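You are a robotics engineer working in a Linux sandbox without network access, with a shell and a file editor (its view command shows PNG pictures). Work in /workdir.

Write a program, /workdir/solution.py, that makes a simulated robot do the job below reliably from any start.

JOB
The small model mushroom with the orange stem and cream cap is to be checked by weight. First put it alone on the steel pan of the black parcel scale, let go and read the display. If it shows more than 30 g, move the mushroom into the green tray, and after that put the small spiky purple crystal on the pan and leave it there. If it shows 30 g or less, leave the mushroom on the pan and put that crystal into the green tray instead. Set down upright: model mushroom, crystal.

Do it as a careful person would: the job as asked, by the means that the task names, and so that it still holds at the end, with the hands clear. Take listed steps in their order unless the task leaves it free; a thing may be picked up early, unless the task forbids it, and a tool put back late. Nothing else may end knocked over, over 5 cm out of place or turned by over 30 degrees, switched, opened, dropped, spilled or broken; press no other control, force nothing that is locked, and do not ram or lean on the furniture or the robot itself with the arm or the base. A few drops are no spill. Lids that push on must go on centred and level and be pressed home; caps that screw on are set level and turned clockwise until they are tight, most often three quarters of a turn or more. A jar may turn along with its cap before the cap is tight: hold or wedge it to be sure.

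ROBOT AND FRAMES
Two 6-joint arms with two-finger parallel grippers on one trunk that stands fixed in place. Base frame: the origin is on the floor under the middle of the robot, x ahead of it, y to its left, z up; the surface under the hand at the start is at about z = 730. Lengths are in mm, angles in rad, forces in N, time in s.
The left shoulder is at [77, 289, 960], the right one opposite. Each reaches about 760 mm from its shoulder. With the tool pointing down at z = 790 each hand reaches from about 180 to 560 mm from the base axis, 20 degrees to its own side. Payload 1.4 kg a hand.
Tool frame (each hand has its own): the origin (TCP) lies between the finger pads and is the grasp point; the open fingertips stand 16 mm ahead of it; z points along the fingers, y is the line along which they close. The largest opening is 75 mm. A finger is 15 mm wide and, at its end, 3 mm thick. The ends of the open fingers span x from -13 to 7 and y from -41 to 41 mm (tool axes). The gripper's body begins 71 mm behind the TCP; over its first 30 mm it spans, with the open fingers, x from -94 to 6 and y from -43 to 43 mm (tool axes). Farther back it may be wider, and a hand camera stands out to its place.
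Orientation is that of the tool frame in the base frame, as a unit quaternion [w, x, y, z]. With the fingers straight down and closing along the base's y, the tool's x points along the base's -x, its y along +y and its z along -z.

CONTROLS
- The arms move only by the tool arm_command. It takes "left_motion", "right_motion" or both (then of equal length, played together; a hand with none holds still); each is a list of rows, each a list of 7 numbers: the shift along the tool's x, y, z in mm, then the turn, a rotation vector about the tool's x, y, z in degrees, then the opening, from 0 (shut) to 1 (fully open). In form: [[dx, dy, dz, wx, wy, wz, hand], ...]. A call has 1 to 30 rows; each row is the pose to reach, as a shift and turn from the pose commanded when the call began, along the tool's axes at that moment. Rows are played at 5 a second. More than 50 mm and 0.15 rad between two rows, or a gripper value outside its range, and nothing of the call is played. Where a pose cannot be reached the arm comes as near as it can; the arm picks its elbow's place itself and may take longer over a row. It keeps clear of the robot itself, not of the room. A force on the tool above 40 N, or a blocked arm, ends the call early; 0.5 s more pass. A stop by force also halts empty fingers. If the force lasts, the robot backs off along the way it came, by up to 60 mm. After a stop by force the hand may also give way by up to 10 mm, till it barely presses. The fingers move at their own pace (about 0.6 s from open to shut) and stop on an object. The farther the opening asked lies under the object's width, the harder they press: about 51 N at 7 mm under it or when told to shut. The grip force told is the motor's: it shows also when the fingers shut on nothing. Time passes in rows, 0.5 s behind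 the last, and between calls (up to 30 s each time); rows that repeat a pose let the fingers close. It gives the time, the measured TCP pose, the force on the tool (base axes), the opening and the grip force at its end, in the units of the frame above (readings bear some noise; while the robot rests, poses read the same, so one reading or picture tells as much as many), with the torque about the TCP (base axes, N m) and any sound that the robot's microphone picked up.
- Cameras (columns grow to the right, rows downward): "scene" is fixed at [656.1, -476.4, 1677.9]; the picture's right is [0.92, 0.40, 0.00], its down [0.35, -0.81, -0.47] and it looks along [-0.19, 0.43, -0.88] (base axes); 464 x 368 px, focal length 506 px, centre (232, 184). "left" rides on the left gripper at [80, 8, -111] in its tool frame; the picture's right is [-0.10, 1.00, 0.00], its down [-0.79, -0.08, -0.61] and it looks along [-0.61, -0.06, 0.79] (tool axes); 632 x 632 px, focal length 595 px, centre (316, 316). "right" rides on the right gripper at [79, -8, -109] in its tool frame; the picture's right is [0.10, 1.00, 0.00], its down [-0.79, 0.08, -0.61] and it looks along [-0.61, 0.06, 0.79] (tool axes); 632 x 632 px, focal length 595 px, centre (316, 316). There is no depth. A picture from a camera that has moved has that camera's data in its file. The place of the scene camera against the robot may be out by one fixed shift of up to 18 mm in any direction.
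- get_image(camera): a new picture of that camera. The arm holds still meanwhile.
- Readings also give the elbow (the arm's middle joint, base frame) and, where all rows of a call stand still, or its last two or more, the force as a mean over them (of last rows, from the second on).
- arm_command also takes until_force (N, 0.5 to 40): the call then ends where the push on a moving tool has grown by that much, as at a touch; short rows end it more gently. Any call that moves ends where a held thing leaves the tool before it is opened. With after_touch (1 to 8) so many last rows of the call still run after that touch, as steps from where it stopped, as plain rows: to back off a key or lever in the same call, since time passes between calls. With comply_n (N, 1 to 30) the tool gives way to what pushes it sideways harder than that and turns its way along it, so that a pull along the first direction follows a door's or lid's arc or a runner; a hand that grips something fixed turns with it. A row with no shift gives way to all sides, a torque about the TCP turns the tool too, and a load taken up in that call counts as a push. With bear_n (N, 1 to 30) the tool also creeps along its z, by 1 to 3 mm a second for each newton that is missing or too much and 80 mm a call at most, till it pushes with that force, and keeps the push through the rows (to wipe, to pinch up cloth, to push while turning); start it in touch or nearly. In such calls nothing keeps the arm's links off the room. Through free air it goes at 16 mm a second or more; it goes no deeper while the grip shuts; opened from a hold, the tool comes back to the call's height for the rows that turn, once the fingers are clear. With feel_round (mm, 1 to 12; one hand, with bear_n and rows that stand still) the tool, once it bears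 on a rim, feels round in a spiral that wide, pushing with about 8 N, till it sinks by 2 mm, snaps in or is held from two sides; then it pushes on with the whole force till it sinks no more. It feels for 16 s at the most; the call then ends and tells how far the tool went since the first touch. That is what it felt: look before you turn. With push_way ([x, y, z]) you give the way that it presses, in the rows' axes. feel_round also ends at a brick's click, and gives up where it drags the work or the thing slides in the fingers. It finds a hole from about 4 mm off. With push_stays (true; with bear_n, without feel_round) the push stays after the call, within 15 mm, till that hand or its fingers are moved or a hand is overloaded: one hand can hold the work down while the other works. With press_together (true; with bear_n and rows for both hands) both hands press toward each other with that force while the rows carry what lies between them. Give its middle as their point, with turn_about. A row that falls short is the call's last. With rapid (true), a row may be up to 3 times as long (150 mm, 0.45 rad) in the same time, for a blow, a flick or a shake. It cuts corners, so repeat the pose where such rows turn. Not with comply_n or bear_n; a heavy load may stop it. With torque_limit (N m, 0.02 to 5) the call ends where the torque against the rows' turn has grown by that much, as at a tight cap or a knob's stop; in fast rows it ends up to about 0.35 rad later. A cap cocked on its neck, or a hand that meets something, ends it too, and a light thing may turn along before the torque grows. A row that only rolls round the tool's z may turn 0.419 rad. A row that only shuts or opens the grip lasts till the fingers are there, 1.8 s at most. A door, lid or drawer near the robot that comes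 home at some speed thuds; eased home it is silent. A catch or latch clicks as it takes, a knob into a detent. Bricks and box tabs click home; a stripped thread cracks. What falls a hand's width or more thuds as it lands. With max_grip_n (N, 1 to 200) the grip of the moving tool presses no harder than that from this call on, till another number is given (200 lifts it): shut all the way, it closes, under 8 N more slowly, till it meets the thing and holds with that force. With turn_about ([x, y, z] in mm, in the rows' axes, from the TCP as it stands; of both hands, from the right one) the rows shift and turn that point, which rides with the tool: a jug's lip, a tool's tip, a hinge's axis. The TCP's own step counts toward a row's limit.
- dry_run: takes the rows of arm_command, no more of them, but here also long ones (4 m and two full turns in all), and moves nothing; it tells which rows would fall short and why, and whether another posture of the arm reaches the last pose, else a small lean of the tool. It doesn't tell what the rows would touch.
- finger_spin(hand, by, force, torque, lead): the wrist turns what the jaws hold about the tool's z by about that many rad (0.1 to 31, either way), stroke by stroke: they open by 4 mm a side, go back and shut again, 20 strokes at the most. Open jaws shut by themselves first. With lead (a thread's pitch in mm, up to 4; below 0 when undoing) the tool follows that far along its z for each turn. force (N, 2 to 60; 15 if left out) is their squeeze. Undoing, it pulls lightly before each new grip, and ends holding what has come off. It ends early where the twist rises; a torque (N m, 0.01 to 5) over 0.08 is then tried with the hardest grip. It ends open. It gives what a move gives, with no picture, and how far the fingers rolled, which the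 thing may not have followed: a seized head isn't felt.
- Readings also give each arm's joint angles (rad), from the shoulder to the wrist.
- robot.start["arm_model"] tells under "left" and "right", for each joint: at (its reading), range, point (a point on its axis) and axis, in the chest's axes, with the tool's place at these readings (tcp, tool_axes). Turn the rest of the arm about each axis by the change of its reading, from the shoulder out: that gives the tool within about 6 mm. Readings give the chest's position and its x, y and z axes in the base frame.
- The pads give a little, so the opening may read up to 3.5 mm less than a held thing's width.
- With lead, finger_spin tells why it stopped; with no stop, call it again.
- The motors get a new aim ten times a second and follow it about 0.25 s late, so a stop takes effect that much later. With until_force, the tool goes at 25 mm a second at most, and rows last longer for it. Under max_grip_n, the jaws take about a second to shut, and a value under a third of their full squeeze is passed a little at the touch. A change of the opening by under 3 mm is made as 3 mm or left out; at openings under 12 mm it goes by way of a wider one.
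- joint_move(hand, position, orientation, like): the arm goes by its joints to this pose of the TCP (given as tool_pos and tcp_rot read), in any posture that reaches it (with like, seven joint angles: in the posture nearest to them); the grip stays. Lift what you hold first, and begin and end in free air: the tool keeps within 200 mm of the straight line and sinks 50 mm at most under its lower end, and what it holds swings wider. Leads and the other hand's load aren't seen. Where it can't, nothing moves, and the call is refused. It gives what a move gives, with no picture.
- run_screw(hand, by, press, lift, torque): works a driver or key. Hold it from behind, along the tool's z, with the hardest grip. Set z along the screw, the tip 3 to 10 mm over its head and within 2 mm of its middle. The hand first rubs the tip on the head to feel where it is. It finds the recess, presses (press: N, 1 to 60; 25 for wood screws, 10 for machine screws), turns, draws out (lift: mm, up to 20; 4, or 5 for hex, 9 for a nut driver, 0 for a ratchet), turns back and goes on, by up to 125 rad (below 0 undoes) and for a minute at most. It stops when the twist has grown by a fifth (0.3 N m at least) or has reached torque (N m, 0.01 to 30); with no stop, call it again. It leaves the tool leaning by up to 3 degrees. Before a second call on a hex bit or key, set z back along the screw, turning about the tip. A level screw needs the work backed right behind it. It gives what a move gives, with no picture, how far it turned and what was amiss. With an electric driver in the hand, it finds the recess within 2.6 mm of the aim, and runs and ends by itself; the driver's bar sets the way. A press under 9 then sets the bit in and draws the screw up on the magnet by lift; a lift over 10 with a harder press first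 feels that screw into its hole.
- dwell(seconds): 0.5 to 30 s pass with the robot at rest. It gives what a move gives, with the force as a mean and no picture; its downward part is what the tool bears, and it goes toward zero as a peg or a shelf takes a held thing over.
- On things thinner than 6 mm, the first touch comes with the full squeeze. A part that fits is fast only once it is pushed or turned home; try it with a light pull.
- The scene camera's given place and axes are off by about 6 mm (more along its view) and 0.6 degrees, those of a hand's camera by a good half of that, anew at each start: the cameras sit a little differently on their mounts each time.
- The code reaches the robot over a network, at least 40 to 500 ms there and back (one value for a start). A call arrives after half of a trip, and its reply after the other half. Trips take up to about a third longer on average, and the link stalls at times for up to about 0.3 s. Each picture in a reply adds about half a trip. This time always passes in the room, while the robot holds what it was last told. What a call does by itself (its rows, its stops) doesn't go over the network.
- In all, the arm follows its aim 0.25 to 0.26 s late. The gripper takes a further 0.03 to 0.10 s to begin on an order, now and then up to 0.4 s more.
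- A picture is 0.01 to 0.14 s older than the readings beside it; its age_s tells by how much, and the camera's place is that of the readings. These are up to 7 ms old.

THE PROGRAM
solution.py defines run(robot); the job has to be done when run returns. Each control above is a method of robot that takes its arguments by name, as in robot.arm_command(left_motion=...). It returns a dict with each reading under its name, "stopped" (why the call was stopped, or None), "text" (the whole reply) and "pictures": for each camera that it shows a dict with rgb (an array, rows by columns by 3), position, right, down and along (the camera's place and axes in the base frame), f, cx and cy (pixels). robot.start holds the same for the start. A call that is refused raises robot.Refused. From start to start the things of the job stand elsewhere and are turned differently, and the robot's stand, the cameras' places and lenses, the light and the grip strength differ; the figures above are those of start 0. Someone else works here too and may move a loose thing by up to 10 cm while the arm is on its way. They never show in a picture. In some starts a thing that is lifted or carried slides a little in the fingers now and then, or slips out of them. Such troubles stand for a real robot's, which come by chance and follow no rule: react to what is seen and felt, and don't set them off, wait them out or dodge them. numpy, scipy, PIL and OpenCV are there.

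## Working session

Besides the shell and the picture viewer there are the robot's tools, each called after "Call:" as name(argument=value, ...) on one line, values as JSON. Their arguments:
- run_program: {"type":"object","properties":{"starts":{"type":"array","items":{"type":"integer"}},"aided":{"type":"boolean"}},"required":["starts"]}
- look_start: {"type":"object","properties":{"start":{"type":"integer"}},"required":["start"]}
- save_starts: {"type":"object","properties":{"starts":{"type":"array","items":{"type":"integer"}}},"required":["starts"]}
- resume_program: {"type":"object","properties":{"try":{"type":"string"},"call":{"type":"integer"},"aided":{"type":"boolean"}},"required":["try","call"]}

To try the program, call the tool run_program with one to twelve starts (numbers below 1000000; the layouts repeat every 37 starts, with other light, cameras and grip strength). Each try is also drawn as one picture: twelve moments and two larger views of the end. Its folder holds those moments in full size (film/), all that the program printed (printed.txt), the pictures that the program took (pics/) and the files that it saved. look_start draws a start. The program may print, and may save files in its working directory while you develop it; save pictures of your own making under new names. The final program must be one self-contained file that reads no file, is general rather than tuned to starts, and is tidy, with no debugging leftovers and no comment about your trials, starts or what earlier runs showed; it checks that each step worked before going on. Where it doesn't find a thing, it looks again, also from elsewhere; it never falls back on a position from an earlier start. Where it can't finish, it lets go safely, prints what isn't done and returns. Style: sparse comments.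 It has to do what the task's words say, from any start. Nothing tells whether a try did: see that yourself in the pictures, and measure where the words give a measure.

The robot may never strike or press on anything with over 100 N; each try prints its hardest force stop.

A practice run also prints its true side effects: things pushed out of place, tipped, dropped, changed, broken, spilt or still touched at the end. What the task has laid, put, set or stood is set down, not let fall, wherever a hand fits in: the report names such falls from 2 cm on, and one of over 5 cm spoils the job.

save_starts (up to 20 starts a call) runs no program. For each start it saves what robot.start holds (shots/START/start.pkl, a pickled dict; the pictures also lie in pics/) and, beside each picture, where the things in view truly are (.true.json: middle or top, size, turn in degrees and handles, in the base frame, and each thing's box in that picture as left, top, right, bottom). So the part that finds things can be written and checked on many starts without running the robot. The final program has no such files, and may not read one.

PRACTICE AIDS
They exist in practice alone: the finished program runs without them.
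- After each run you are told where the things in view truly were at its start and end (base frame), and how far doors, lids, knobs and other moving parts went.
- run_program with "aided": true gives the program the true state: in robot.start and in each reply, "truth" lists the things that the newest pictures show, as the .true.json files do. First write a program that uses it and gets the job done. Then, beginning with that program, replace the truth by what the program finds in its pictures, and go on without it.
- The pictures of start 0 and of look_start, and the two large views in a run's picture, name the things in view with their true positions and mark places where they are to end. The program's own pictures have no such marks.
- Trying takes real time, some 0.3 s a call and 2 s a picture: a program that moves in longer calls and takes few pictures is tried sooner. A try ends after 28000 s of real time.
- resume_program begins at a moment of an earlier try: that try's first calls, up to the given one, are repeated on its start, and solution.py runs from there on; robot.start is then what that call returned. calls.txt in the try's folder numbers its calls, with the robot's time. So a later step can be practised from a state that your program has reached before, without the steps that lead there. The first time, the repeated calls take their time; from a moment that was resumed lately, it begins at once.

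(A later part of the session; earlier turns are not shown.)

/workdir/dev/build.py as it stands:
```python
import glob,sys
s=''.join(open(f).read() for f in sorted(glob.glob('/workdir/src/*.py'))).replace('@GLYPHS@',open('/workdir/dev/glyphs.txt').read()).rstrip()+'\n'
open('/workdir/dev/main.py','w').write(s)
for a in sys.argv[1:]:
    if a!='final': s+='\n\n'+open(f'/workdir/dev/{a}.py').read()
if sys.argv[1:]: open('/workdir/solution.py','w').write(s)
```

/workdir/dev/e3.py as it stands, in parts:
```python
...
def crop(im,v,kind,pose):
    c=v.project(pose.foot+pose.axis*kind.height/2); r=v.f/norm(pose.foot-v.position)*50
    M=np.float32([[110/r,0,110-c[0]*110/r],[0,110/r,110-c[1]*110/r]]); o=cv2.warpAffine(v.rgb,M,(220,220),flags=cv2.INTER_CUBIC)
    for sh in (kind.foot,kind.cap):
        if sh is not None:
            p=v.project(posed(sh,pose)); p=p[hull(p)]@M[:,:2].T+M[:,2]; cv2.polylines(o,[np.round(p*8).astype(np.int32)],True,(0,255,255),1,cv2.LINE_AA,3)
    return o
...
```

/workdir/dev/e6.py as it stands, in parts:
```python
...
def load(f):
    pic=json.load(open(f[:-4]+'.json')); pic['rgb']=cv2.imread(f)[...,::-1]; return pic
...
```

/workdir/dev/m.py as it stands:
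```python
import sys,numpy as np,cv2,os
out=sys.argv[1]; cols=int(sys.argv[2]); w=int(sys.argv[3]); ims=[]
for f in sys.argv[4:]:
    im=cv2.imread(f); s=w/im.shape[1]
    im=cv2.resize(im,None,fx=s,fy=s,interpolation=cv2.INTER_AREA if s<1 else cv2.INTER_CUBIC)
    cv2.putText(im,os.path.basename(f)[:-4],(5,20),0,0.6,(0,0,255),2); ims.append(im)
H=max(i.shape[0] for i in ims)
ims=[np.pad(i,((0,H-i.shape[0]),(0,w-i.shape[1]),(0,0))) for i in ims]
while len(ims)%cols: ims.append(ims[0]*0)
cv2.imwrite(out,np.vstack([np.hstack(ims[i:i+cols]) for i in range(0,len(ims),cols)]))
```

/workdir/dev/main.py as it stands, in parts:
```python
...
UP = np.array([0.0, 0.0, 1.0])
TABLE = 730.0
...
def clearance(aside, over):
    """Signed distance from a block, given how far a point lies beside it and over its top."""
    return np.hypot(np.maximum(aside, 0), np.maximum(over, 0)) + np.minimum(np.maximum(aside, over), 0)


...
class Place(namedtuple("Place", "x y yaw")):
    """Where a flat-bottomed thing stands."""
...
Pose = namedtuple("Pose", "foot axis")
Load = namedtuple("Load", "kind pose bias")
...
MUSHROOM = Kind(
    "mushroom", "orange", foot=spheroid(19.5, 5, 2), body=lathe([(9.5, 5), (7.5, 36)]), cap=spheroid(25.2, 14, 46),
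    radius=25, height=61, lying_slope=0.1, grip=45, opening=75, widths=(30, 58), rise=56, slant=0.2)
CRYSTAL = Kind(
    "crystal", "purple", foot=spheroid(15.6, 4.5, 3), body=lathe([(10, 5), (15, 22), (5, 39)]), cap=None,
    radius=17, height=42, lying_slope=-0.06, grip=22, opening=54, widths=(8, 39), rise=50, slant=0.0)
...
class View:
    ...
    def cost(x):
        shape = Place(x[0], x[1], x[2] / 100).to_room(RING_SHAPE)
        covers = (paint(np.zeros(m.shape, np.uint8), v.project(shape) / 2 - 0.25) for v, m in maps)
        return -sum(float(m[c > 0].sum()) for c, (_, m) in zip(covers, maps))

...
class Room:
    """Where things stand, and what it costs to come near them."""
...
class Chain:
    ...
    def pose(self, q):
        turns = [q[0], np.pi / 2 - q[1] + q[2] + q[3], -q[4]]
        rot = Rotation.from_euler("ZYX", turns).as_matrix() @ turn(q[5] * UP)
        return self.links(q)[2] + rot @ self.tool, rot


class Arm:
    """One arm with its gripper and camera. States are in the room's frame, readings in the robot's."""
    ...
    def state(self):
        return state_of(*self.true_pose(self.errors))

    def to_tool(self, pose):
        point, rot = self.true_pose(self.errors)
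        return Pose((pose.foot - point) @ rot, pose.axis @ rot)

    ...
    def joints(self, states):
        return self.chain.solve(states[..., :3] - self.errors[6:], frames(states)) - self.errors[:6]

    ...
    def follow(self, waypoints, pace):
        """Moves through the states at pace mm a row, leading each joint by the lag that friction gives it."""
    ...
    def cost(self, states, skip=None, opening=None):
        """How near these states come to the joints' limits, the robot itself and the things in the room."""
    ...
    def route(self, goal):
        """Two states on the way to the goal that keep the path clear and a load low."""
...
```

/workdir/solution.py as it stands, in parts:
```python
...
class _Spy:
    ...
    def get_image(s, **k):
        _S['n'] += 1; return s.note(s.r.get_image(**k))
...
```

View /workdir/runs/022_start56/film.png

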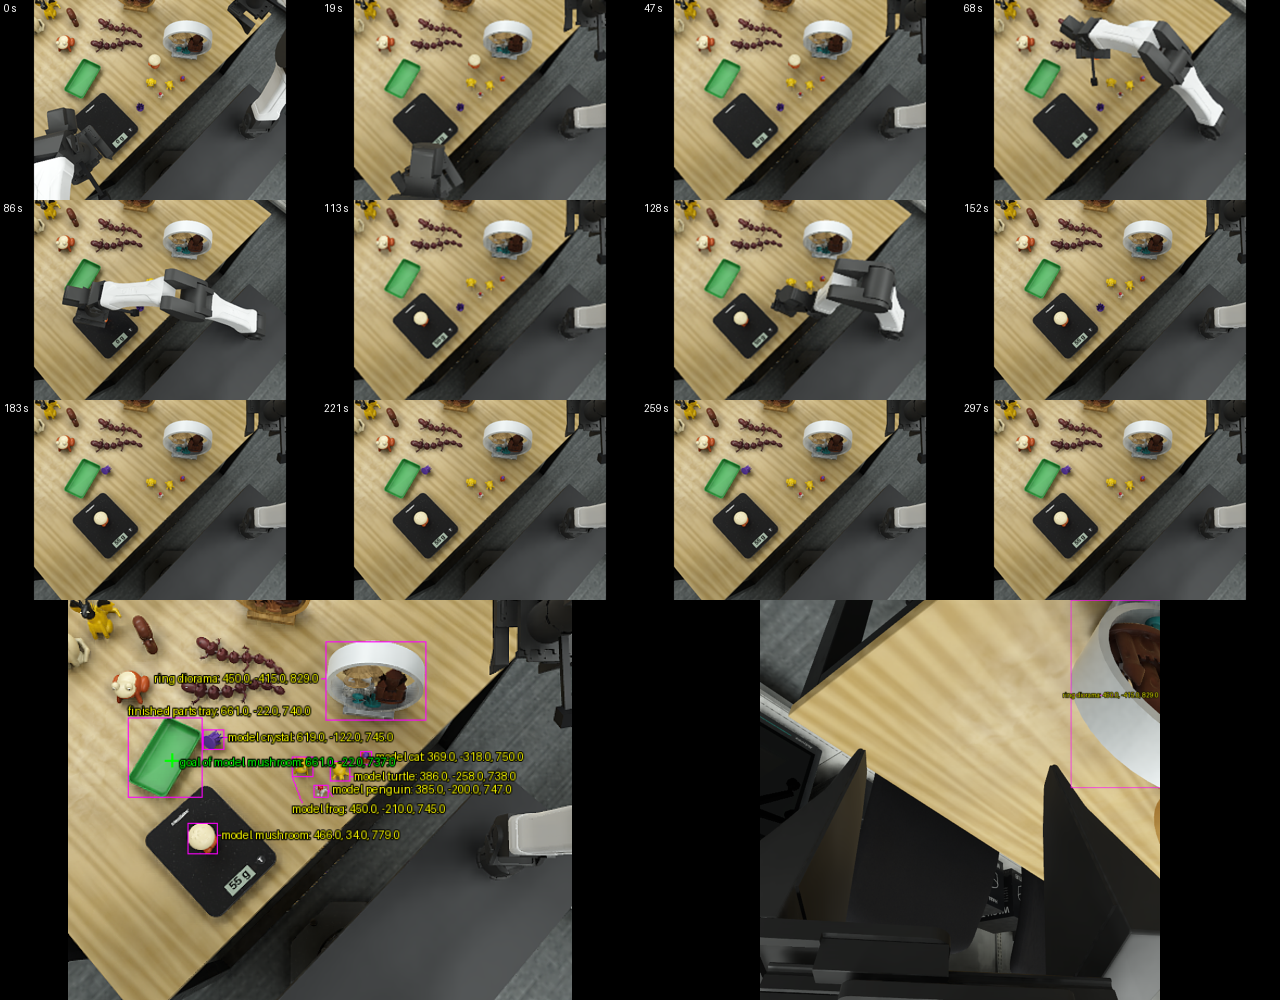

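```bash
cd /workdir && sed -n 176,232p runs/022_start56/log.txt | cut -c1-230; cat dev/pic.py; grep -n "^109 \|^ *109" runs/022_start56/calls.txt | cut -c1-400
```

```text
161.2 #118 measure crystal (array([ 417.8, -103.7,  733.2]), array([0., 0.])) exp [ 416.5 -102.9  732.6] true ([404.0, -106.0, 751.0], 0, 106.0)
163.2 #119 follow r to [ 412.2 -106.8  759.1   28.9    0.    45. ] err [-5.2 -1.9 -3.1 -0.1 -0.2 -0.9] lead [8.4 2.9 2.2] w 54.7
163.2 #120 measure crystal (array([ 419. , -102.8,  730.4]), array([0., 0.])) exp [ 417.8 -103.7  733.2] true ([404.0, -106.0, 751.0], 0, 106.0)
164.4 #121 follow r to [ 413.4 -105.9  750.2   28.9    0.    45. ] err [-1.  -0.1 -1.2  0.2  0.1 -0.4] lead [9.  3.  2.5] w 54.7
165.3 #122 follow r to [ 413.4 -105.9  750.2   28.9    0.    45. ] err [-0.1 -0.3  0.3 -0.   0.   0.7] lead [4.3 0.7 3.5] w 54.7
166.2 #123 follow r to [ 413.4 -105.9  750.2   28.9    0.    45. ] err [-0.3 -0.3 -0.3 -0.   0.   0.2] lead [8.4 2.8 6.2] w 54.7
166.2 #124 measure crystal (array([ 418.9, -102.6,  730. ]), array([0., 0.])) exp [ 419.  -102.8  730.4] true ([404.0, -106.0, 751.0], 0, 106.0)
166.2 #125 correct_height -0.0
169.7 #126 grip 0 27.2 [ 413.2 -106.1  750. ]
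171.0 #127 follow r to [ 413.2 -106.1  776.    28.7    0.2   45.2] err [-0.9 -0.7 -1.9 -0.  -0.1 -0.1] lead [8.  2.7 8.1] w 27.2
171.0 #128 check_hold grip in tool [-3.6 -0.   0.3] axis [-0.2 -1.9] foot [ 415.1 -105.   754.8] true ([404.0, -107.0, 775.0], 1, 106.0)
171.0 #128 pick ok
171.0 #128 route [552.6 -41.9 786.4  32.5   0.3  50. ] [611.3 -34.3 786.7  20.7  -0.4  51.5] cost [0.  0.  2.3]
174.2 #129 MOVED finished parts tray [660.0, -22.0, 740.0] [661.0, -22.0, 740.0]
174.2 #129 STOPPED stopped in row 8 (right hand): the held thing left the tool; the commanded pose is now the measured one
174.2 #129 follow TROUBLE the right arm stopped: stopped in row 8 (right hand): the held thing left the tool; the commanded pose is now the measured one
174.2 #129 place TROUBLE the right arm stopped: stopped in row 8 (right hand): the held thing left the tool; the commanded pose is now the measured one
175.5 #130 grip 0 0.0 [530.6 -49.7 781.4]
177.3 #131 follow r to [482.6 -79.9 831.4  32.2   0.5  48.6] err [ 1.6  1.3  1.3 -0.1  0.1  0.1] lead [-2.4 -2.8  1.2] w 0.0
179.0 #132 grip 75.0 75.0 [481.9 -80.9 830.3]
179.0 #132 route [ 412.  -219.8  890.2    7.3    0.3   38.8] [ 342.1 -358.8  950.1  -17.8    0.2   29.4] cost [0. 0. 0.]
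183.0 #133 follow r to [ 272.2 -497.8 1010.   -43.     0.    20.1] err [ 1.   0.3 -0.1 -0.2 -0.1 -0.1] lead [-0.2 -1.1 -0.1] w 75.0
183.0 #134 survey [470.   43.8  -0. ] [679.6 -18.2   1.9] [([450.0, 40.0, 739.0], -90.0), ([661.0, -22.0, 740.0], 110.0)]
183.0 #134 candidates mushroom [array([487.8,  37.3, 748. ])]
183.0 #134 candidates crystal [array([ 640.2, -113.1,  730. ])]
183.0 #134 candidates crystal [array([ 640.2, -113.1,  730. ])]
183.0 #134 route [ 352.2 -386.1  968.5  -22.8   -0.    19. ] [ 431.1 -274.8  927.1   -2.4   -0.    18.1] cost [0. 0. 0.]
186.7 #135 follow r to [ 510.1 -163.4  885.8   18.     0.    17.2] err [-1.  -1.6  1.2  0.1  0.4  0. ] lead [ 0.8  3.2 -3.5] w 75.0
186.7 #136 measure crystal (array([645.2, -90.5, 743.3]), array([ -7.1, -56.7])) exp [ 638.5 -112.1  730. ] true ([619.0, -122.0, 745.0], 122, -141.0)
186.7 #136 locate ok
186.7 #136 cheapest_move 23.6 ('right', array([ 641.5, -109.8,  758.4,  -97.1,   11.5,  -43.4]), array([674. , -20.8, 753.3,  24.5,   0. ,  50. ]))
186.7 #136 cheapest_move 23.6 ('right', array([ 641.5, -109.8,  758.4,  -97.1,   11.5,  -43.4]), array([674. , -20.8, 753.3,  24.5,   0. ,  50. ]))
186.7 #136 route [ 415.1 -167.7  949.4   -9.6    4.1    5.7] [ 459.6 -126.6  850.7  -60.5    7.8  -10.8] cost [0.  0.3 2.2]
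194.5 #137 follow r to [ 639.6 -125.2  808.4  -97.1   11.5  -17.4] err [ 0.3  2.   0.6  0.3 -0.2 -0.1] lead [-0.1 -4.  -4.1] w 75.0
194.5 #138 measure crystal (array([630.1, -93.4, 754.8]), array([ 13.4, -48. ])) exp [645.2 -90.5 745.5] true ([619.0, -122.0, 745.0], 122, -141.0)
194.5 #138 pick TROUBLE the crystal is not where it was
196.3 #139 follow r to [ 637.3 -139.   859.6  -96.8   11.2  -17.2] err [ 1.6 -0.7 -5.9 -0.4 -0.1  0.2] lead [ 0.  -1.5  7.7] w 55.0
197.8 #140 grip 75.0 75.0 [ 637.6 -140.8  854.6]
197.8 #140 route [ 516.2 -254.2  907.2  -84.4    7.4   -4.3] [ 398.  -371.4  963.8  -56.9    3.7    7.3] cost [3.7 0.4 0.1]
202.0 #141 follow r to [ 272.2 -497.8 1010.   -43.     0.    20.1] err [ 0.8  0.7  1.3 -0.3 -0.1  0.1] lead [-1.5  0.1 -0.6] w 75.0
202.0 #142 survey [470.   43.8  -0. ] [679.6 -18.2   1.9] [([450.0, 40.0, 739.0], -90.0), ([661.0, -22.0, 740.0], 110.0)]
202.0 #142 candidates mushroom [array([487.8,  37.3, 748. ])]
202.0 #142 candidates crystal [array([ 640.2, -113.1,  730. ])]
202.0 #142 candidates crystal [array([ 640.2, -113.1,  730. ])]
202.0 #142 route [ 352.  -385.9  969.4  -22.9   -0.    19.2] [ 431.  -274.7  927.6   -2.4   -0.    18.2] cost [0. 0. 0.]
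205.6 #143 follow r to [ 510.1 -163.4  885.8   18.     0.    17.2] err [-1.8 -1.1  0.5  0.   0.2 -0.1] lead [ 1.6  2.9 -2.7] w 75.0
205.6 #144 measure crystal (array([646.2, -90.8, 748. ]), array([ -6.6, -54. ])) exp [ 638.5 -112.1  730. ] true ([619.0, -122.0, 745.0], 122, -141.0)
205.6 #144 locate ok
205.6 #144 cheapest_move 466.7 ('right', array([ 642.6, -109.6,  756.2,  -96.9,   11.5,  -48.5]), array([674.5, -20.6, 752.3,  24.5,   0. ,  60. ]))
205.6 #144 cheapest_move 51.5 ('right', array([ 642.7, -109.1,  756. ,  -96.9,   11.5,  -43.5]), array([408.5, -93.4, 756.7, 150. ,   0. , -28.4]))
205.6 #144 route [ 448.4 -138.   943.2  -15.4    4.     5.6] [ 470.5 -120.8  825.   -61.3    7.7  -10.8] cost [0.1 0.3 2.5]
213.3 #145 follow r to [ 640.9 -124.4  806.   -96.9   11.5  -17.4] err [-1.7  1.8  0.6  0.3 -0.1 -0. ] lead [ 2.  -3.8 -4.1] w 75.0
213.3 #146 measure crystal (array([630.6, -93.8, 754.4]), array([ 13.6, -47.3])) exp [646.2 -90.8 744.8] true ([619.0, -122.0, 745.0], 122, -141.0)
213.3 #146 pick TROUBLE the crystal is not where it was
215.1 #147 follow r to [ 636.7 -138.3  856.9  -96.7   11.2  -17.4] err [ 3.5 -0.1  5.3 -0.4  0.9 -0.2] lead [ 0.2 -1.7  4.8] w 55.0
216.6 #148 grip 75.0 75.0 [ 640.6 -139.1  866.3]
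216.6 #148 route [ 499.8 -233.   920.1  -79.3    8.3   -4. ] [ 372.  -381.8  967.5  -47.7    4.2    7.5] cost [3.8 0.4 0. ]
import sys,glob
def pic(d,n):
    calls=[int(l.split()[0]) for l in open(d+'/calls.txt') if 'get_image' in l]
    fs=sorted(glob.glob(d+'/pics/*.png'))[-len(calls):]
    return dict(zip(calls[-len(fs):],fs))[min(c for c in calls if c>=n)]
if __name__=='__main__': print(*[pic(sys.argv[1],int(n)) for n in sys.argv[2:]])
109:109 148.3 s arm_command
```

```bash
cd /workdir && python3 dev/m.py /tmp/a.png 3 440 $(python3 dev/pic.py runs/022_start56 128 136 138)
```

```text
(no output)
```

View /tmp/a.png

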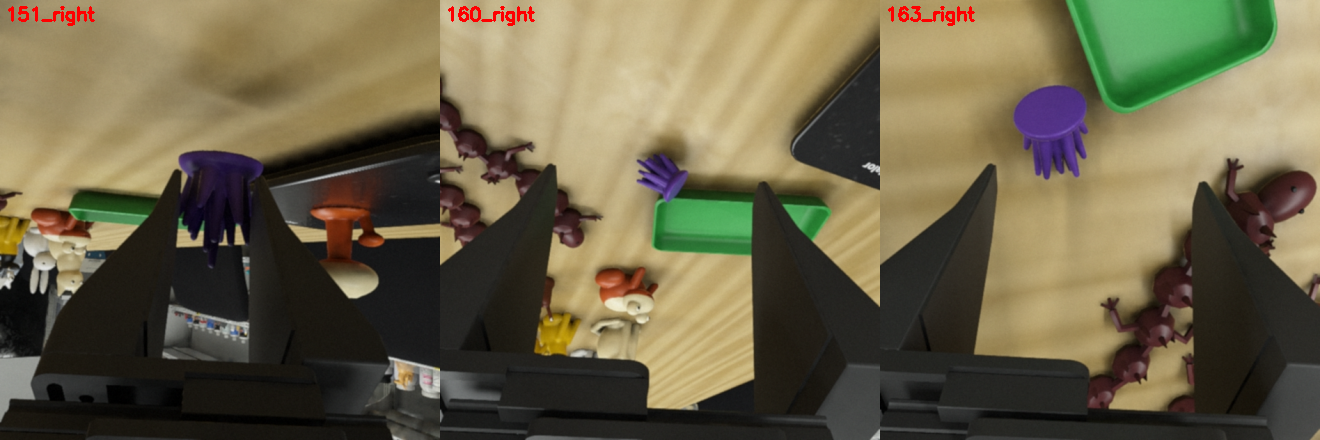

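```bash
cd /workdir && grep -l "left the tool" runs/*/log.txt | while read f; do echo $f; grep -B3 "STOPPED.*left the tool" $f | grep -v "route\|pick ok" | cut -c1-200; done; cat dev/slides.py; ls runs | wc -l
```

```text
runs/012_start22/log.txt
110.8 #81 check_hold grip in tool [ 8.3  0.4 13. ] axis [ 4.3 -3.7] foot [486.1 152.3 756.3] true ([480.0, 138.0, 786.0], 1)
113.7 #82 STOPPED stopped in row 7 (left hand): the held thing left the tool; the commanded pose is now the measured one
--
143.0 #102 follow l to [692.9 165.3 815.8 -11.9  -0.5  46.8] err [-1.8 -0.3 -1.1  0.   0.1 -0.3] lead [ 2.   2.3 -2.5] w 44.4
143.0 #103 check_hold grip in tool [12.4  7.3 27.8] axis [3.2 7.4] foot [702.3 163.6 743.2] true ([697.0, 149.0, 769.0], 1)
143.0 #103 align left True [-2.3 -2.3  0.4 -0.2 -0.1 -0.1] [ 0.2 -0.1 -0.2 -2.6  1.4 -0.5] [-3.   4.3  1.1]
144.5 #104 STOPPED stopped in row 1 (left hand): the held thing left the tool; the commanded pose is now the measured one
runs/012_start26/log.txt
 56.0 #36 measure mushroom (array([ 650.5, -227.8,  731.8]), array([0., 0.])) exp [ 650.7 -227.9  731.5] true ([653.0, -229.0, 761.0], 0)
 56.0 #37 correct_height -1.8
 61.8 #38 grip 0 48.4 [ 651.6 -227.6  774.6]
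 64.0 #39 STOPPED stopped in row 4 (right hand): the held thing left the tool; the commanded pose is now the measured one
--
 94.9 #55 grip 0 47.5 [ 643.6 -226.1  779.3]
 96.5 #56 follow r to [ 643.6 -226.1  821.3  -54.9   -0.3   50.2] err [-1.2 -0.7 -9.  -0.2 -0.5 -0.1] lead [ 4.6 -0.8 17.6] w 47.5
 97.5 #57 follow r to [ 643.6 -226.1  821.3  -54.9   -0.3   50.2] err [ 1.9  0.6  8.1 -0.1  0.8  0.3] lead [ 1.9 -0.8  8. ] w 48.4
 98.5 #58 STOPPED stopped in row 1 (right hand): the held thing left the tool; the commanded pose is now the measured one
runs/014_start16/log.txt
 99.1 #72 check_hold grip in tool [-2.2  0.1 -1.8] axis [0.5 0.4] foot [399.5 -81.8 758.7] true ([393.0, -88.0, 776.0], 0)
106.1 #73 STOPPED stopped in row 23 (left hand): the held thing left the tool; the commanded pose is now the measured one
runs/020_start45/log.txt
 52.5 #33 follow r to [ 410.3 -213.2  766.2  -50.7    0.    30. ] err [ 0.3  0.1 -0.4 -0.  -0.   0.1] lead [-1.8 -1.4 -3.9] w 74.9
 52.5 #34 measure mushroom (array([ 415. , -219.4,  732.6]), array([0., 0.])) exp [ 414.7 -218.5  733.3] true ([414.0, -227.0, 761.0], 0, -105.0)
 52.5 #35 correct_height -2.6
 55.6 #36 STOPPED stopped in row 1 (right hand): the held thing left the tool; the commanded pose is now the measured one
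runs/021_start49/log.txt
269.0 #158 check_hold grip in tool [-9.9 -1.  10.2] axis [ 29.1 -48.7] foot [423.8  58.8 788.5] true ([439.0, 37.0, 779.0], 94, -154.0)
272.8 #159 STOPPED stopped in row 4 (right hand): the held thing left the tool; the commanded pose is now the measured one
runs/022_start56/log.txt
124.0 #86 follow r to [ 413.7 -105.8  751.    28.9    0.    45. ] err [-0.1  1.2  0.1 -0.1 -0.1 -0.3] lead [ 3.8  0.3 -0.4] w 55.0
124.0 #87 measure crystal (array([ 419.7, -102.1,  730.5]), array([0., 0.])) exp [ 419.3 -102.8  731.1] true ([405.0, -106.0, 751.0], 0, 123.0)
124.0 #88 correct_height -0.5
128.0 #89 STOPPED stopped in row 3 (right hand): the held thing left the tool; the commanded pose is now the measured one
--
174.2 #129 MOVED finished parts tray [660.0, -22.0, 740.0] [661.0, -22.0, 740.0]
174.2 #129 STOPPED stopped in row 8 (right hand): the held thing left the tool; the commanded pose is now the measured one
import sys,re,numpy as np
for d in sys.argv[1:]:
    cur=None;out=[]
    for l in open(d+'/log.txt'):
        if ' grip 0 ' in l: cur=[l.split()[4]+'/t'+tilt]; out.append(cur)
        m=re.search(r'follow . to \[(.*?)\]',l)
        if m: tilt=m[1].split()[-1].split('.')[0]
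        m=re.search(r'grip in tool \[(.*?)\]',l)
        if m and cur:
            g=np.round(np.array(m[1].split(),float)).astype(int)
            if len(cur)==1 or abs(g-last).max()>2: cur.append('(%d %d)'%(g[0],g[2])); last=g
        if 'STOPPED' in l and cur: cur.append('OUT'+l.split()[1])
    print(d[5:],' | '.join(' '.join(c) for c in out))
74
```

```bash
cd /workdir && awk '/read_face/{c++} c>=2' runs/022_start54/log.txt | grep -v "candidates\|route\|survey" | cut -c1-215 | sed -n 5,75p
```

```text
 89.3 #61 bring ok
 89.3 #62 locate ok
 89.3 #62 cheapest_move 11.8 ('left', array([ 534.5, -132.4,  749.3,  -17.1,    0. ,   50. ]), array([674.7,  64.8, 753.3, -33.5,   0. ,  50. ]))
 95.2 #63 follow l to [ 477.6 -114.8  799.3  -17.1    0.    50. ] err [-1.8  2.1  2.  -0.1 -0.  -0.3] lead [ 2.2 -3.9 -4.1] w 75.0
 95.2 #64 measure crystal (array([ 542. , -133.5,  732.1]), array([0., 0.])) exp [ 540.4 -134.2  730. ] true ([538.0, -127.0, 751.0], 0, 9.0)
 96.8 #65 follow l to [ 479.2 -114.1  801.4  -17.1    0.    50. ] err [ 1.8  1.7 -1.3  0.4 -0.1  0.1] lead [ 2.7 -0.4 -4.3] w 54.0
 96.8 #66 measure crystal (array([ 544.3, -130.8,  732.3]), array([0., 0.])) exp [ 542.  -133.5  732.1] true ([538.0, -127.0, 751.0], 0, 9.0)
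 99.0 #67 follow l to [ 538.4 -129.   757.6  -17.1    0.    50. ] err [0.3 0.2 2.  0.4 0.  0.2] lead [ 0.4  0.9 -6.5] w 54.0
 99.0 #68 measure crystal (array([ 545.4, -131.5,  733.3]), array([0., 0.])) exp [ 544.3 -130.8  732.3] true ([538.0, -127.0, 751.0], 0, 9.0)
100.1 #69 follow l to [ 539.5 -129.7  752.6  -17.1    0.    50. ] err [-1.  -0.4 -0.3 -0.2  0.1 -0.3] lead [ 1.   1.5 -6.2] w 54.0
100.1 #70 measure crystal (array([ 546.7, -131.6,  733.1]), array([0., 0.])) exp [ 545.4 -131.5  733.3] true ([538.0, -127.0, 751.0], 0, 9.0)
100.1 #71 correct_height -3.1
103.1 #72 grip 0 29.4 [ 539.5 -129.3  749.7]
104.3 #73 follow l to [ 539.5 -129.3  775.7  -17.6   -0.    49.5] err [-0.6  1.3 -6.7  0.  -0.  -0.3] lead [ 2.1 -1.4 11.2] w 29.4
104.3 #74 check_hold grip in tool [-6.8 -1.2  2.1] axis [-0.7 -2.6] foot [ 544.3 -130.   750.4] true ([537.0, -128.0, 770.0], 3, 8.0)
104.3 #74 pick ok
109.3 #75 follow l to [670.7  67.4 790.2 -33.5  -2.6  49.2] err [-1.8  0.7  1.3  0.2 -0.  -0.2] lead [ 1.4  0.5 -5.4] w 29.4
109.3 #76 check_hold grip in tool [-6.  -1.3  1. ] axis [ 1.2 -0.4] foot [671.7  64.7 773.6] true ([669.0, 64.0, 794.0], 1, -7.0)
109.3 #76 align left True [-3.2 -2.6 -0.8 -0.2 -0.4  0. ] [-0.1 -0.4 -0.8 -1.6  0.3 -2.5] [-11.3  -2.8  -0.2]
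111.5 #78 follow l to [672.   66.7 763.  -33.6  -2.2  50.4] err [ 5.1 -0.4  5.1  0.1  0.5  1. ] lead [ 0.   1.7 -7.8] w 29.4
111.5 #79 check_hold grip in tool [-8.2 -2.7  3.8] axis [-5.6 -0.7] foot [684.9  60.  749.9] true ([680.0, 65.0, 771.0], 2, -7.0)
112.8 #80 nudge [-2.9  0.5 -3. ] [674.6  66.9 762.7]
113.6 #81 nudge [-2.2  0.3 -3. ] [670.3  68.4 754.2]
114.5 #82 nudge [-0.1 -0.5 -3. ] [670.6  67.4 754.4]
115.3 #83 nudge [-0.2  0.  -3. ] [672.4  67.6 756.2]
116.1 #84 nudge [-1.1 -0.1 -3. ] [672.4  67.4 754. ]
117.0 #85 nudge [-1.1  0.  -3. ] [671.5  67.3 751.3]
117.8 #86 nudge [-0.7  0.  -3. ] [672.3  67.1 751.6]
118.6 #87 nudge [-1.1  0.2 -3. ] [673.6  67.  751.9]
119.4 #88 MOVED finished parts tray [690.0, 26.0, 740.0] [691.0, 25.0, 740.0]
119.4 #88 nudge [-1.7  0.2 -3. ] [675.   66.1 751.6]
120.2 #89 nudge [0.  0.  8.7] [674.5  65.8 752. ]
121.7 #90 grip 38.4 38.4 [672.1  66.7 749.4]
123.1 #91 MOVED finished parts tray [691.0, 25.0, 740.0] [692.0, 27.0, 740.0]
123.1 #91 grip 54 54.3 [672.3  66.5 749.8]
124.9 #92 MOVED finished parts tray [692.0, 27.0, 740.0] [683.0, 31.0, 740.0]
124.9 #92 follow l to [617.7 102.9 799.8 -33.7  -1.4  52.7] err [-2.9  1.  -4.4  0.  -0.5 -0.9] lead [ 2.9 -0.9  8.8] w 54.3
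124.9 #92 place ok
124.9 #93 measure crystal None exp [682.6  59.2 734.5] true ([673.0, 70.0, 755.0], 0, -7.0)
130.0 #94 follow l to [ 272.3  497.6 1010.    43.     0.    20.1] err [-1.3  0.6 -2.5  0.1  0.  -0.3] lead [2.  0.4 0.9] w 75.0
134.2 #96 follow l to [537.8 118.7 890.  -21.3   0.   34.4] err [-0.9  1.9 -0.2  0.2 -0.1 -0.3] lead [ 2.5 -4.5 -1.9] w 75.0
134.2 #97 measure crystal (array([676.4,  60.7, 728.6]), array([0., 0.])) exp [671.8  61.8 734. ] true ([673.0, 70.0, 755.0], 0, -7.0)
134.2 #97 locate ok
134.2 #97 bring ok
138.6 #98 follow l to [ 272.3  497.6 1010.    43.     0.    20.1] err [-0.2 -1.6 -3.   0.2  0.2  0. ] lead [0.9 2.3 2.2] w 75.0
142.2 #100 follow l to [359.4 117.6 911.5 -32.8   0.   17.2] err [-1.4  1.5 -1.1  0.3 -0.3 -0.3] lead [ 3.2 -4.1 -0. ] w 75.0
142.2 #101 measure mushroom None exp [471.2  34.5 748. ] true ([499.0, 187.0, 752.0], 84, -5.0)
148.2 #102 follow l to [332.   40.  911.5   1.5   0.   17.2] err [-0.4  0.   0.3 -0.   0.  -0.4] lead [ 0.3 -0.5 -1.8] w 75.0
148.2 #103 measure mushroom None exp [471.2  34.5 748. ] true ([499.0, 187.0, 752.0], 84, -5.0)
153.1 #104 follow l to [461.5 105.8 893.5 -27.    0.   17.2] err [-0.7 -0.1  0.2  0.1 -0.  -0. ] lead [ 1.7  0.7 -2.4] w 75.0
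153.1 #105 measure mushroom None exp [581.2  34.5 730. ] true ([499.0, 187.0, 752.0], 84, -5.0)
158.3 #106 follow l to [442.2  25.8 893.5   7.4   0.   17.2] err [-2.  -0.1  0.9  0.1 -0.2 -0.1] lead [ 2.3 -0.7 -3.2] w 75.0
158.3 #107 measure mushroom None exp [581.2  34.5 730. ] true ([499.0, 187.0, 752.0], 84, -5.0)
163.3 #108 follow l to [398.8 186.1 893.5 -20.1   0.   17.2] err [-0.7 -1.7 -1.1  0.3 -0.3 -0. ] lead [0.5 2.1 2.8] w 75.0
163.3 #109 measure mushroom (array([484.9, 153.3, 743.5]), array([24.2, 51.6])) exp [526.2 129.7 730. ] true ([499.0, 187.0, 752.0], 84, -5.0)
163.3 #109 locate ok
163.3 #109 cheapest_move 12.8 ('left', array([501.2, 190.5, 763. ,  64.8, -11.5, -24.3]), array([470.5,  36.4, 779.1, -57.7,   0. ,  60. ]))
170.7 #110 follow l to [496.3 180.2 819.   64.8 -11.5   0. ] err [-0.4  2.2  2.5  0.1  0.  -0.2] lead [ 1.9 -3.9 -4.6] w 75.0
170.7 #111 measure mushroom None exp [484.9 153.3 749.4] true ([499.0, 187.0, 752.0], 84, -5.0)
170.7 #111 pick TROUBLE the mushroom is not where it was
174.2 #112 follow l to [491.2 172.2 877.8  64.8 -11.4   0. ] err [-1.1  0.4 -3.2  0.3  0.3 -0.1] lead [ 2.9 -2.1  8.8] w 75.0
175.5 #113 grip 75.0 75.0 [490.  172.6 874.4]
179.2 #114 follow l to [ 272.3  497.6 1010.    43.     0.    20.1] err [ 0.9 -0.9 -0.8 -0.1  0.1 -0.4] lead [-1.1  3.1  0.3] w 75.0
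182.2 #116 follow l to [356.5 207.4 893.5 -19.    0.   17.2] err [ 0.6 -2.6  0.3 -0.1 -0.1 -0.1] lead [ 2.8  0.1 -0.3] w 75.0
182.2 #117 measure mushroom (array([482.5, 152.5, 743.6]), array([26. , 50.7])) exp [484.9 153.3 730. ] true ([499.0, 187.0, 752.0], 84, -5.0)
182.2 #117 locate ok
182.2 #117 cheapest_move 14.7 ('left', array([500.1, 189. , 763. ,  62.8, -11.5, -24.3]), array([470.5,  36.4, 779.1, -57.7,   0. ,  60. ]))
190.4 #118 follow l to [494.9 178.9 819.   62.8 -11.5   0. ] err [0.5 0.2 0.2 0.  0.2 0.1] lead [ 1.6 -2.4 -1.8] w 75.0
190.4 #119 measure mushroom None exp [482.5 152.5 749.4] true ([499.0, 187.0, 752.0], 84, -5.0)
190.4 #119 pick TROUBLE the mushroom is not where it was
193.9 #120 follow l to [490.1 168.9 875.1  62.9 -11.2   0.3] err [-1.2  0.9 -4.  -0.1  0.4 -0.3] lead [ 2.4 -1.3  8.5] w 75.0
```

```bash
cd /workdir && python3 dev/m.py /tmp/a.png 4 360 $(python3 dev/pic.py runs/022_start54 62 64 74 77 76 93 95 97); grep -n "SOUND\|#6[23] route\|#7[45] route\|#9[34] route\|#95 cand" runs/022_start54/log.txt | cut -c1-220; ls runs/022_start54/film
```

```text
99: 89.3 #62 route [415.3 115.6 888.6 -11.2   0.   28.2] [461.6 -31.6 861.3 -16.    0.   43.4] cost [0.  0.  0.1]
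113:104.3 #74 route [539.6 -22.5 809.2  -9.4   0.2  49.7] [578.2  66.4 783.9 -30.9  -2.6  49.5] cost [0.1 5.6 0.5]
137:124.9 #93 route [500.4 235.  866.6  -8.2  -1.1  41.2] [386.3 366.3 938.3  17.4  -0.6  30.6] cost [0. 0. 0.]
140:130.0 #95 candidates mushroom []
141:130.0 #95 candidates crystal [array([670.8,  60.8, 734. ])]
142:130.0 #95 candidates crystal [array([670.8,  60.8, 734. ])]
00_0s.png
01_17s.png
02_42s.png
03_67s.png
04_89s.png
05_100s.png
06_123s.png
07_139s.png
08_179s.png
09_224s.png
10_272s.png
11_300s.png
```

View /tmp/a.png

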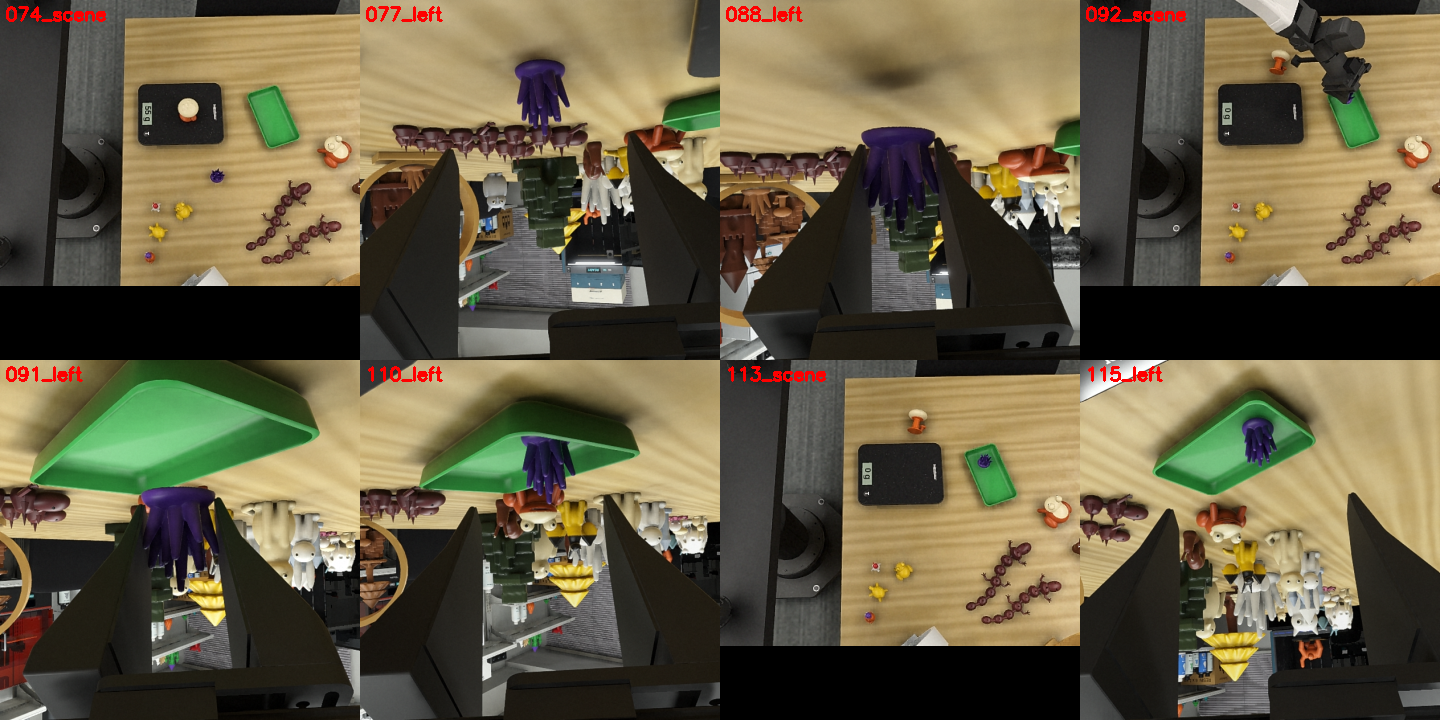

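```bash
cd /workdir && cat dev/e23.py | head -40; cat > dev/e25.py <<'E'
import sys,pickle; sys.path.insert(0,'/workdir/dev')
from main import *
np.set_printoptions(precision=1,suppress=True,linewidth=200)
class R: start=pickle.load(open('/workdir/shots/17/start.pkl','rb'))
room=Room(); a=Arm(R,'left',room)
room.scale=Place(452,37,0.); room.tray=Place(692,22,np.radians(-73)); room.unknown_below=TABLE
room.poses={MUSHROOM:Pose(np.array([471.2,34.5,748.]),UP),CRYSTAL:Pose(np.array([546,-131,730.]),UP)}
a.errors=np.r_[np.radians([-0.1,-0.4,-0.8,-1.6,0.3,-2.5]),-11.3,-2.8,-0.2]
S=lambda *v: np.r_[v[:3],np.radians(v[3:])]
path=np.array([S(539,-128,769,-17.6,0,49.2),S(539.6,-22.5,809.2,-9.4,.2,49.7),S(578.2,66.4,783.9,-30.9,-2.6,49.5),S(670.7,67.4,790.2,-33.5,-2.6,49.2)])
a.point,a.rot=a.chain.pose(a.joints(path[0])); a.width=29.4
a.load=Load(CRYSTAL,a.to_tool(Pose(np.array([544.3,-130,750.4]),UP)),np.eye(3))
def gaps(path):
    st=np.linspace(path[:-1],path[1:],30,axis=1).reshape(-1,6)
    keep={}
    r0=room.risk
    def spy(c,r,*k): keep['c'],keep['r']=c,r; return r0(c,r,*k)
    room.risk=spy; c=a.cost(st); room.risk=r0
    g=clearance(norm((keep['c']-[471.2,34.5,0])[...,:2],axis=-1)-25,keep['c'][...,2]-809)-keep['r']
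    i,j=np.unravel_index(g.argmin(),g.shape); print('gap',g.min().round(1),'sphere',j,keep['c'][i,j],'cost',c.max().round(1),'zmax',st[:,2].max())
gaps(path)
r=a.route(path[-1]); print([np.r_[s[:3],np.degrees(s[3:])] for s in r]); gaps(np.array([path[0],*r]))
E
python3 dev/e25.py; cat runs/01[4-5]*/log.txt runs/02*/log.txt | grep " route " | sed 's/.*cost \[//; s/\]//' | awk '{m=$2; if(m>1.5 && m>$1+0.5 && m>$3+0.5) print}' | head -30; cat runs/01[4-5]*/log.txt runs/02*/log.txt | grep -c " route "
```

```text
import sys; sys.path.insert(0,'dev')
from e14 import *
def cm(j,k,goal):
    sp=j.room.spots(goal)
    c,m=cheapest_move(j.arms,k,[j.room.poses[k]]+[Pose(p,UP) for p,_ in sp],[np.inf]+[c for _,c in sp]); j.room.poses[k]=m.target
    return '%4.1f %s t%d'%(c,m.arm.side[0],round(m.pick[5]*57.3))
print(' || '.join(str(s)+': '+' | '.join([cm(j,MUSHROOM,'pan'),cm(j,MUSHROOM,'tray'),cm(j,CRYSTAL,'pan')]) for s in range(27) for j in [job(s)]))
gap 9.7 sphere 0 [414.4  58.1 812.3] cost 5.7 zmax 809.2
[array([520.7, -30.2, 813.5, -16.4,   0. ,  52.3]), array([583.1,  77. , 784.5, -46.5,  -2.6,  47.7]), array([670.7,  67.4, 790.2, -33.5,  -2.6,  49.2])]
gap 17.3 sphere 26 [509.2  31.8 837.4] cost 1.3 zmax 813.5350710486052
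0.  1.7 0. 
1.  2.2 0.1
0.1 5.6 0.5
774
```

```bash
cd /workdir && python3 - <<'E'
from PIL import Image
a=Image.open('runs/022_start54/pics/092_scene.png').crop((200,0,400,170)).resize((700,595),Image.LANCZOS)
b=Image.open('runs/022_start54/film/05_100s.png'); print(b.size)
b=b.crop((170,80,370,250)).resize((700,595),Image.LANCZOS) if b.size[0]<500 else b.resize((700,595))
c=Image.new('RGB',(1400,595)); c.paste(a,(0,0)); c.paste(b,(700,0)); c.save('/tmp/a.png')
E
```

```text
(640, 400)
```

View /tmp/a.png

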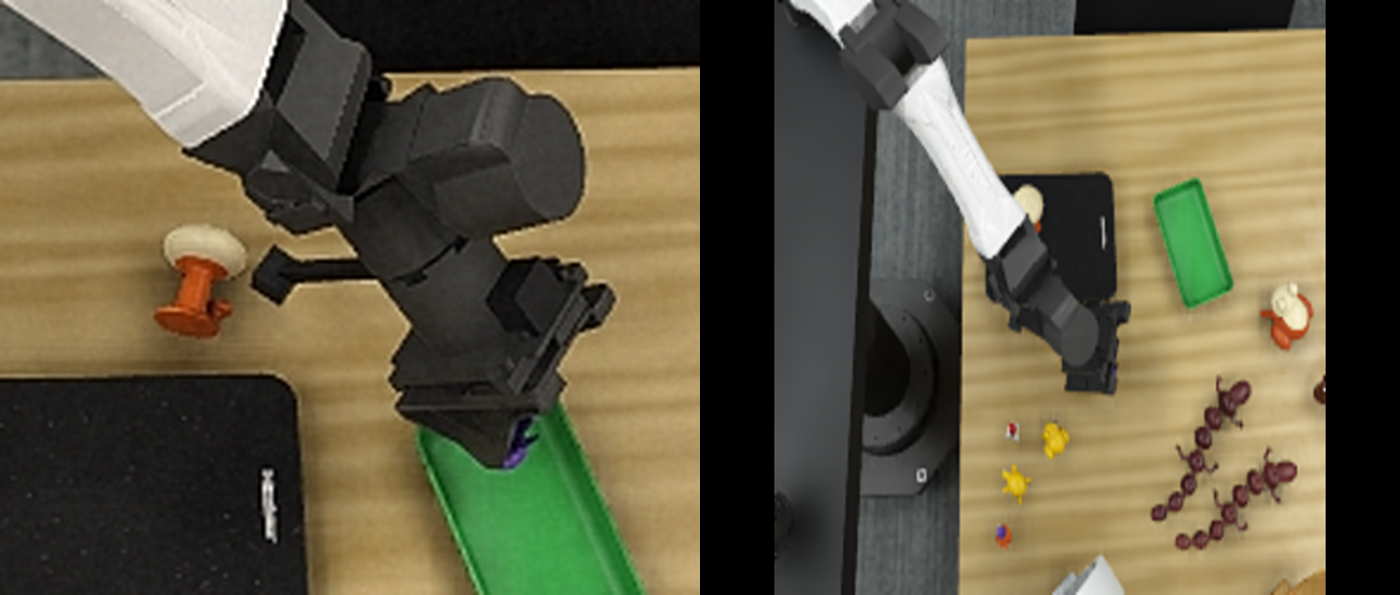

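```bash
cd /workdir && grep " align left" runs/022_start54/log.txt | cut -c1-160; python3 dev/build.py && cp dev/main.py solution.py && cat >> solution.py <<'E'

def run(robot):
    np.set_printoptions(precision=1,suppress=True,linewidth=200)
    print(list(robot.start.keys()), list(robot.start['pictures']))
E
ls runs/022_start54; head -c 600 runs/022_start54/calls.txt
```

```text
 11.7 #9 align left True [-1.3 -9.3  6.7  2.6 -1.7  2.3] [ 0.3  0.5 -0.5 -1.6  0.6 -2.3] [-8.5 -4.2  1.7]
 14.0 #11 align left True [ 1.2 -0.8 -1.  -0.1 -0.  -0.1] [-0.1  0.4 -0.4 -1.6  0.7 -2.6] [-6.5 -3.3  1. ]
 83.1 #56 align left True [-0.2  2.  -3.5  0.2  0.  -0.3] [ 0.2 -0.1 -0.6 -1.6  0.7 -2.5] [-8.5 -2.9 -0. ]
 84.9 #58 align left True [-0.8 -2.2  0.4 -0.3 -0.2 -0. ] [ 0.2 -0.  -0.6 -1.5  0.5 -2.2] [-9.  -5.2  0.1]
109.3 #76 align left True [-3.2 -2.6 -0.8 -0.2 -0.4  0. ] [-0.1 -0.4 -0.8 -1.6  0.3 -2.5] [-11.3  -2.8  -0.2]
calls.txt
film
film.png
log.txt
map.png
pics
printed.txt
solution.py
1 3.7 s arm_command
2 3.8 s get_image
3 6.3 s arm_command
4 6.5 s get_image
5 6.7 s get_image
6 10.0 s arm_command
7 10.1 s get_image
8 11.7 s arm_command
9 11.8 s get_image
10 14.0 s arm_command
11 14.1 s get_image
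12 17.3 s arm_command
13 20.8 s arm_command
14 20.9 s get_image
15 23.6 s arm_command
16 23.7 s get_image
17 27.3 s arm_command
18 27.4 s get_image
19 30.3 s arm_command
20 30.4 s get_image
21 34.0 s arm_command
22 34.1 s get_image
23 38.1 s arm_command
24 38.3 s get_image
25 41.5 s arm_command
26 41.6 s get_image
27 44.0 s arm_command
28 44.9 s arm_command
29 45.0 s get_image
30 4
```

```bash
cd /workdir && cp dev/main.py solution.py && python3 - <<'E'
import pickle
s=pickle.load(open('/workdir/shots/17/start.pkl','rb'))
import json,numpy as np
m=json.dumps(s['arm_model'],default=lambda o:np.array(o).tolist())
open('/workdir/solution.py','a').write('''

def run(robot):
    np.set_printoptions(precision=1,suppress=True,linewidth=200)
    r=robot.dwell(seconds=0.5)
    st=dict(r); st['pictures']=robot.get_image(camera='left')['pictures']; st['arm_model']=%s
    class R:
        start=st; Refused=robot.Refused; arm_command=robot.arm_command; get_image=robot.get_image
    a=Arm(R,'left',Room()); a.opening=0
    a.errors=np.r_[np.radians([0.2,0,-0.6,-1.5,0.5,-2.2]),-9,-5.2,-2.5]
    S=lambda *v: np.r_[v[:3],np.radians(v[3:])]
    path=np.array([a.state,S(539.6,-22.5,809.2,-9.4,.2,49.7),S(578.2,66.4,783.9,-30.9,-2.6,49.5),S(670.7,67.4,790.2,-33.5,-2.6,49.2)])
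    for s in [*np.linspace(path[1],path[2],6),path[3]]:
        a.follow([s],20)
        t=robot.get_image(camera='scene')['truth']
        print(s[:3],a.state[:3]-s[:3],[(x['centre'],x['tilt']) for x in t if 'mush' in x['name']][:1])
'''%m)
E
```

```text
(no output)
```

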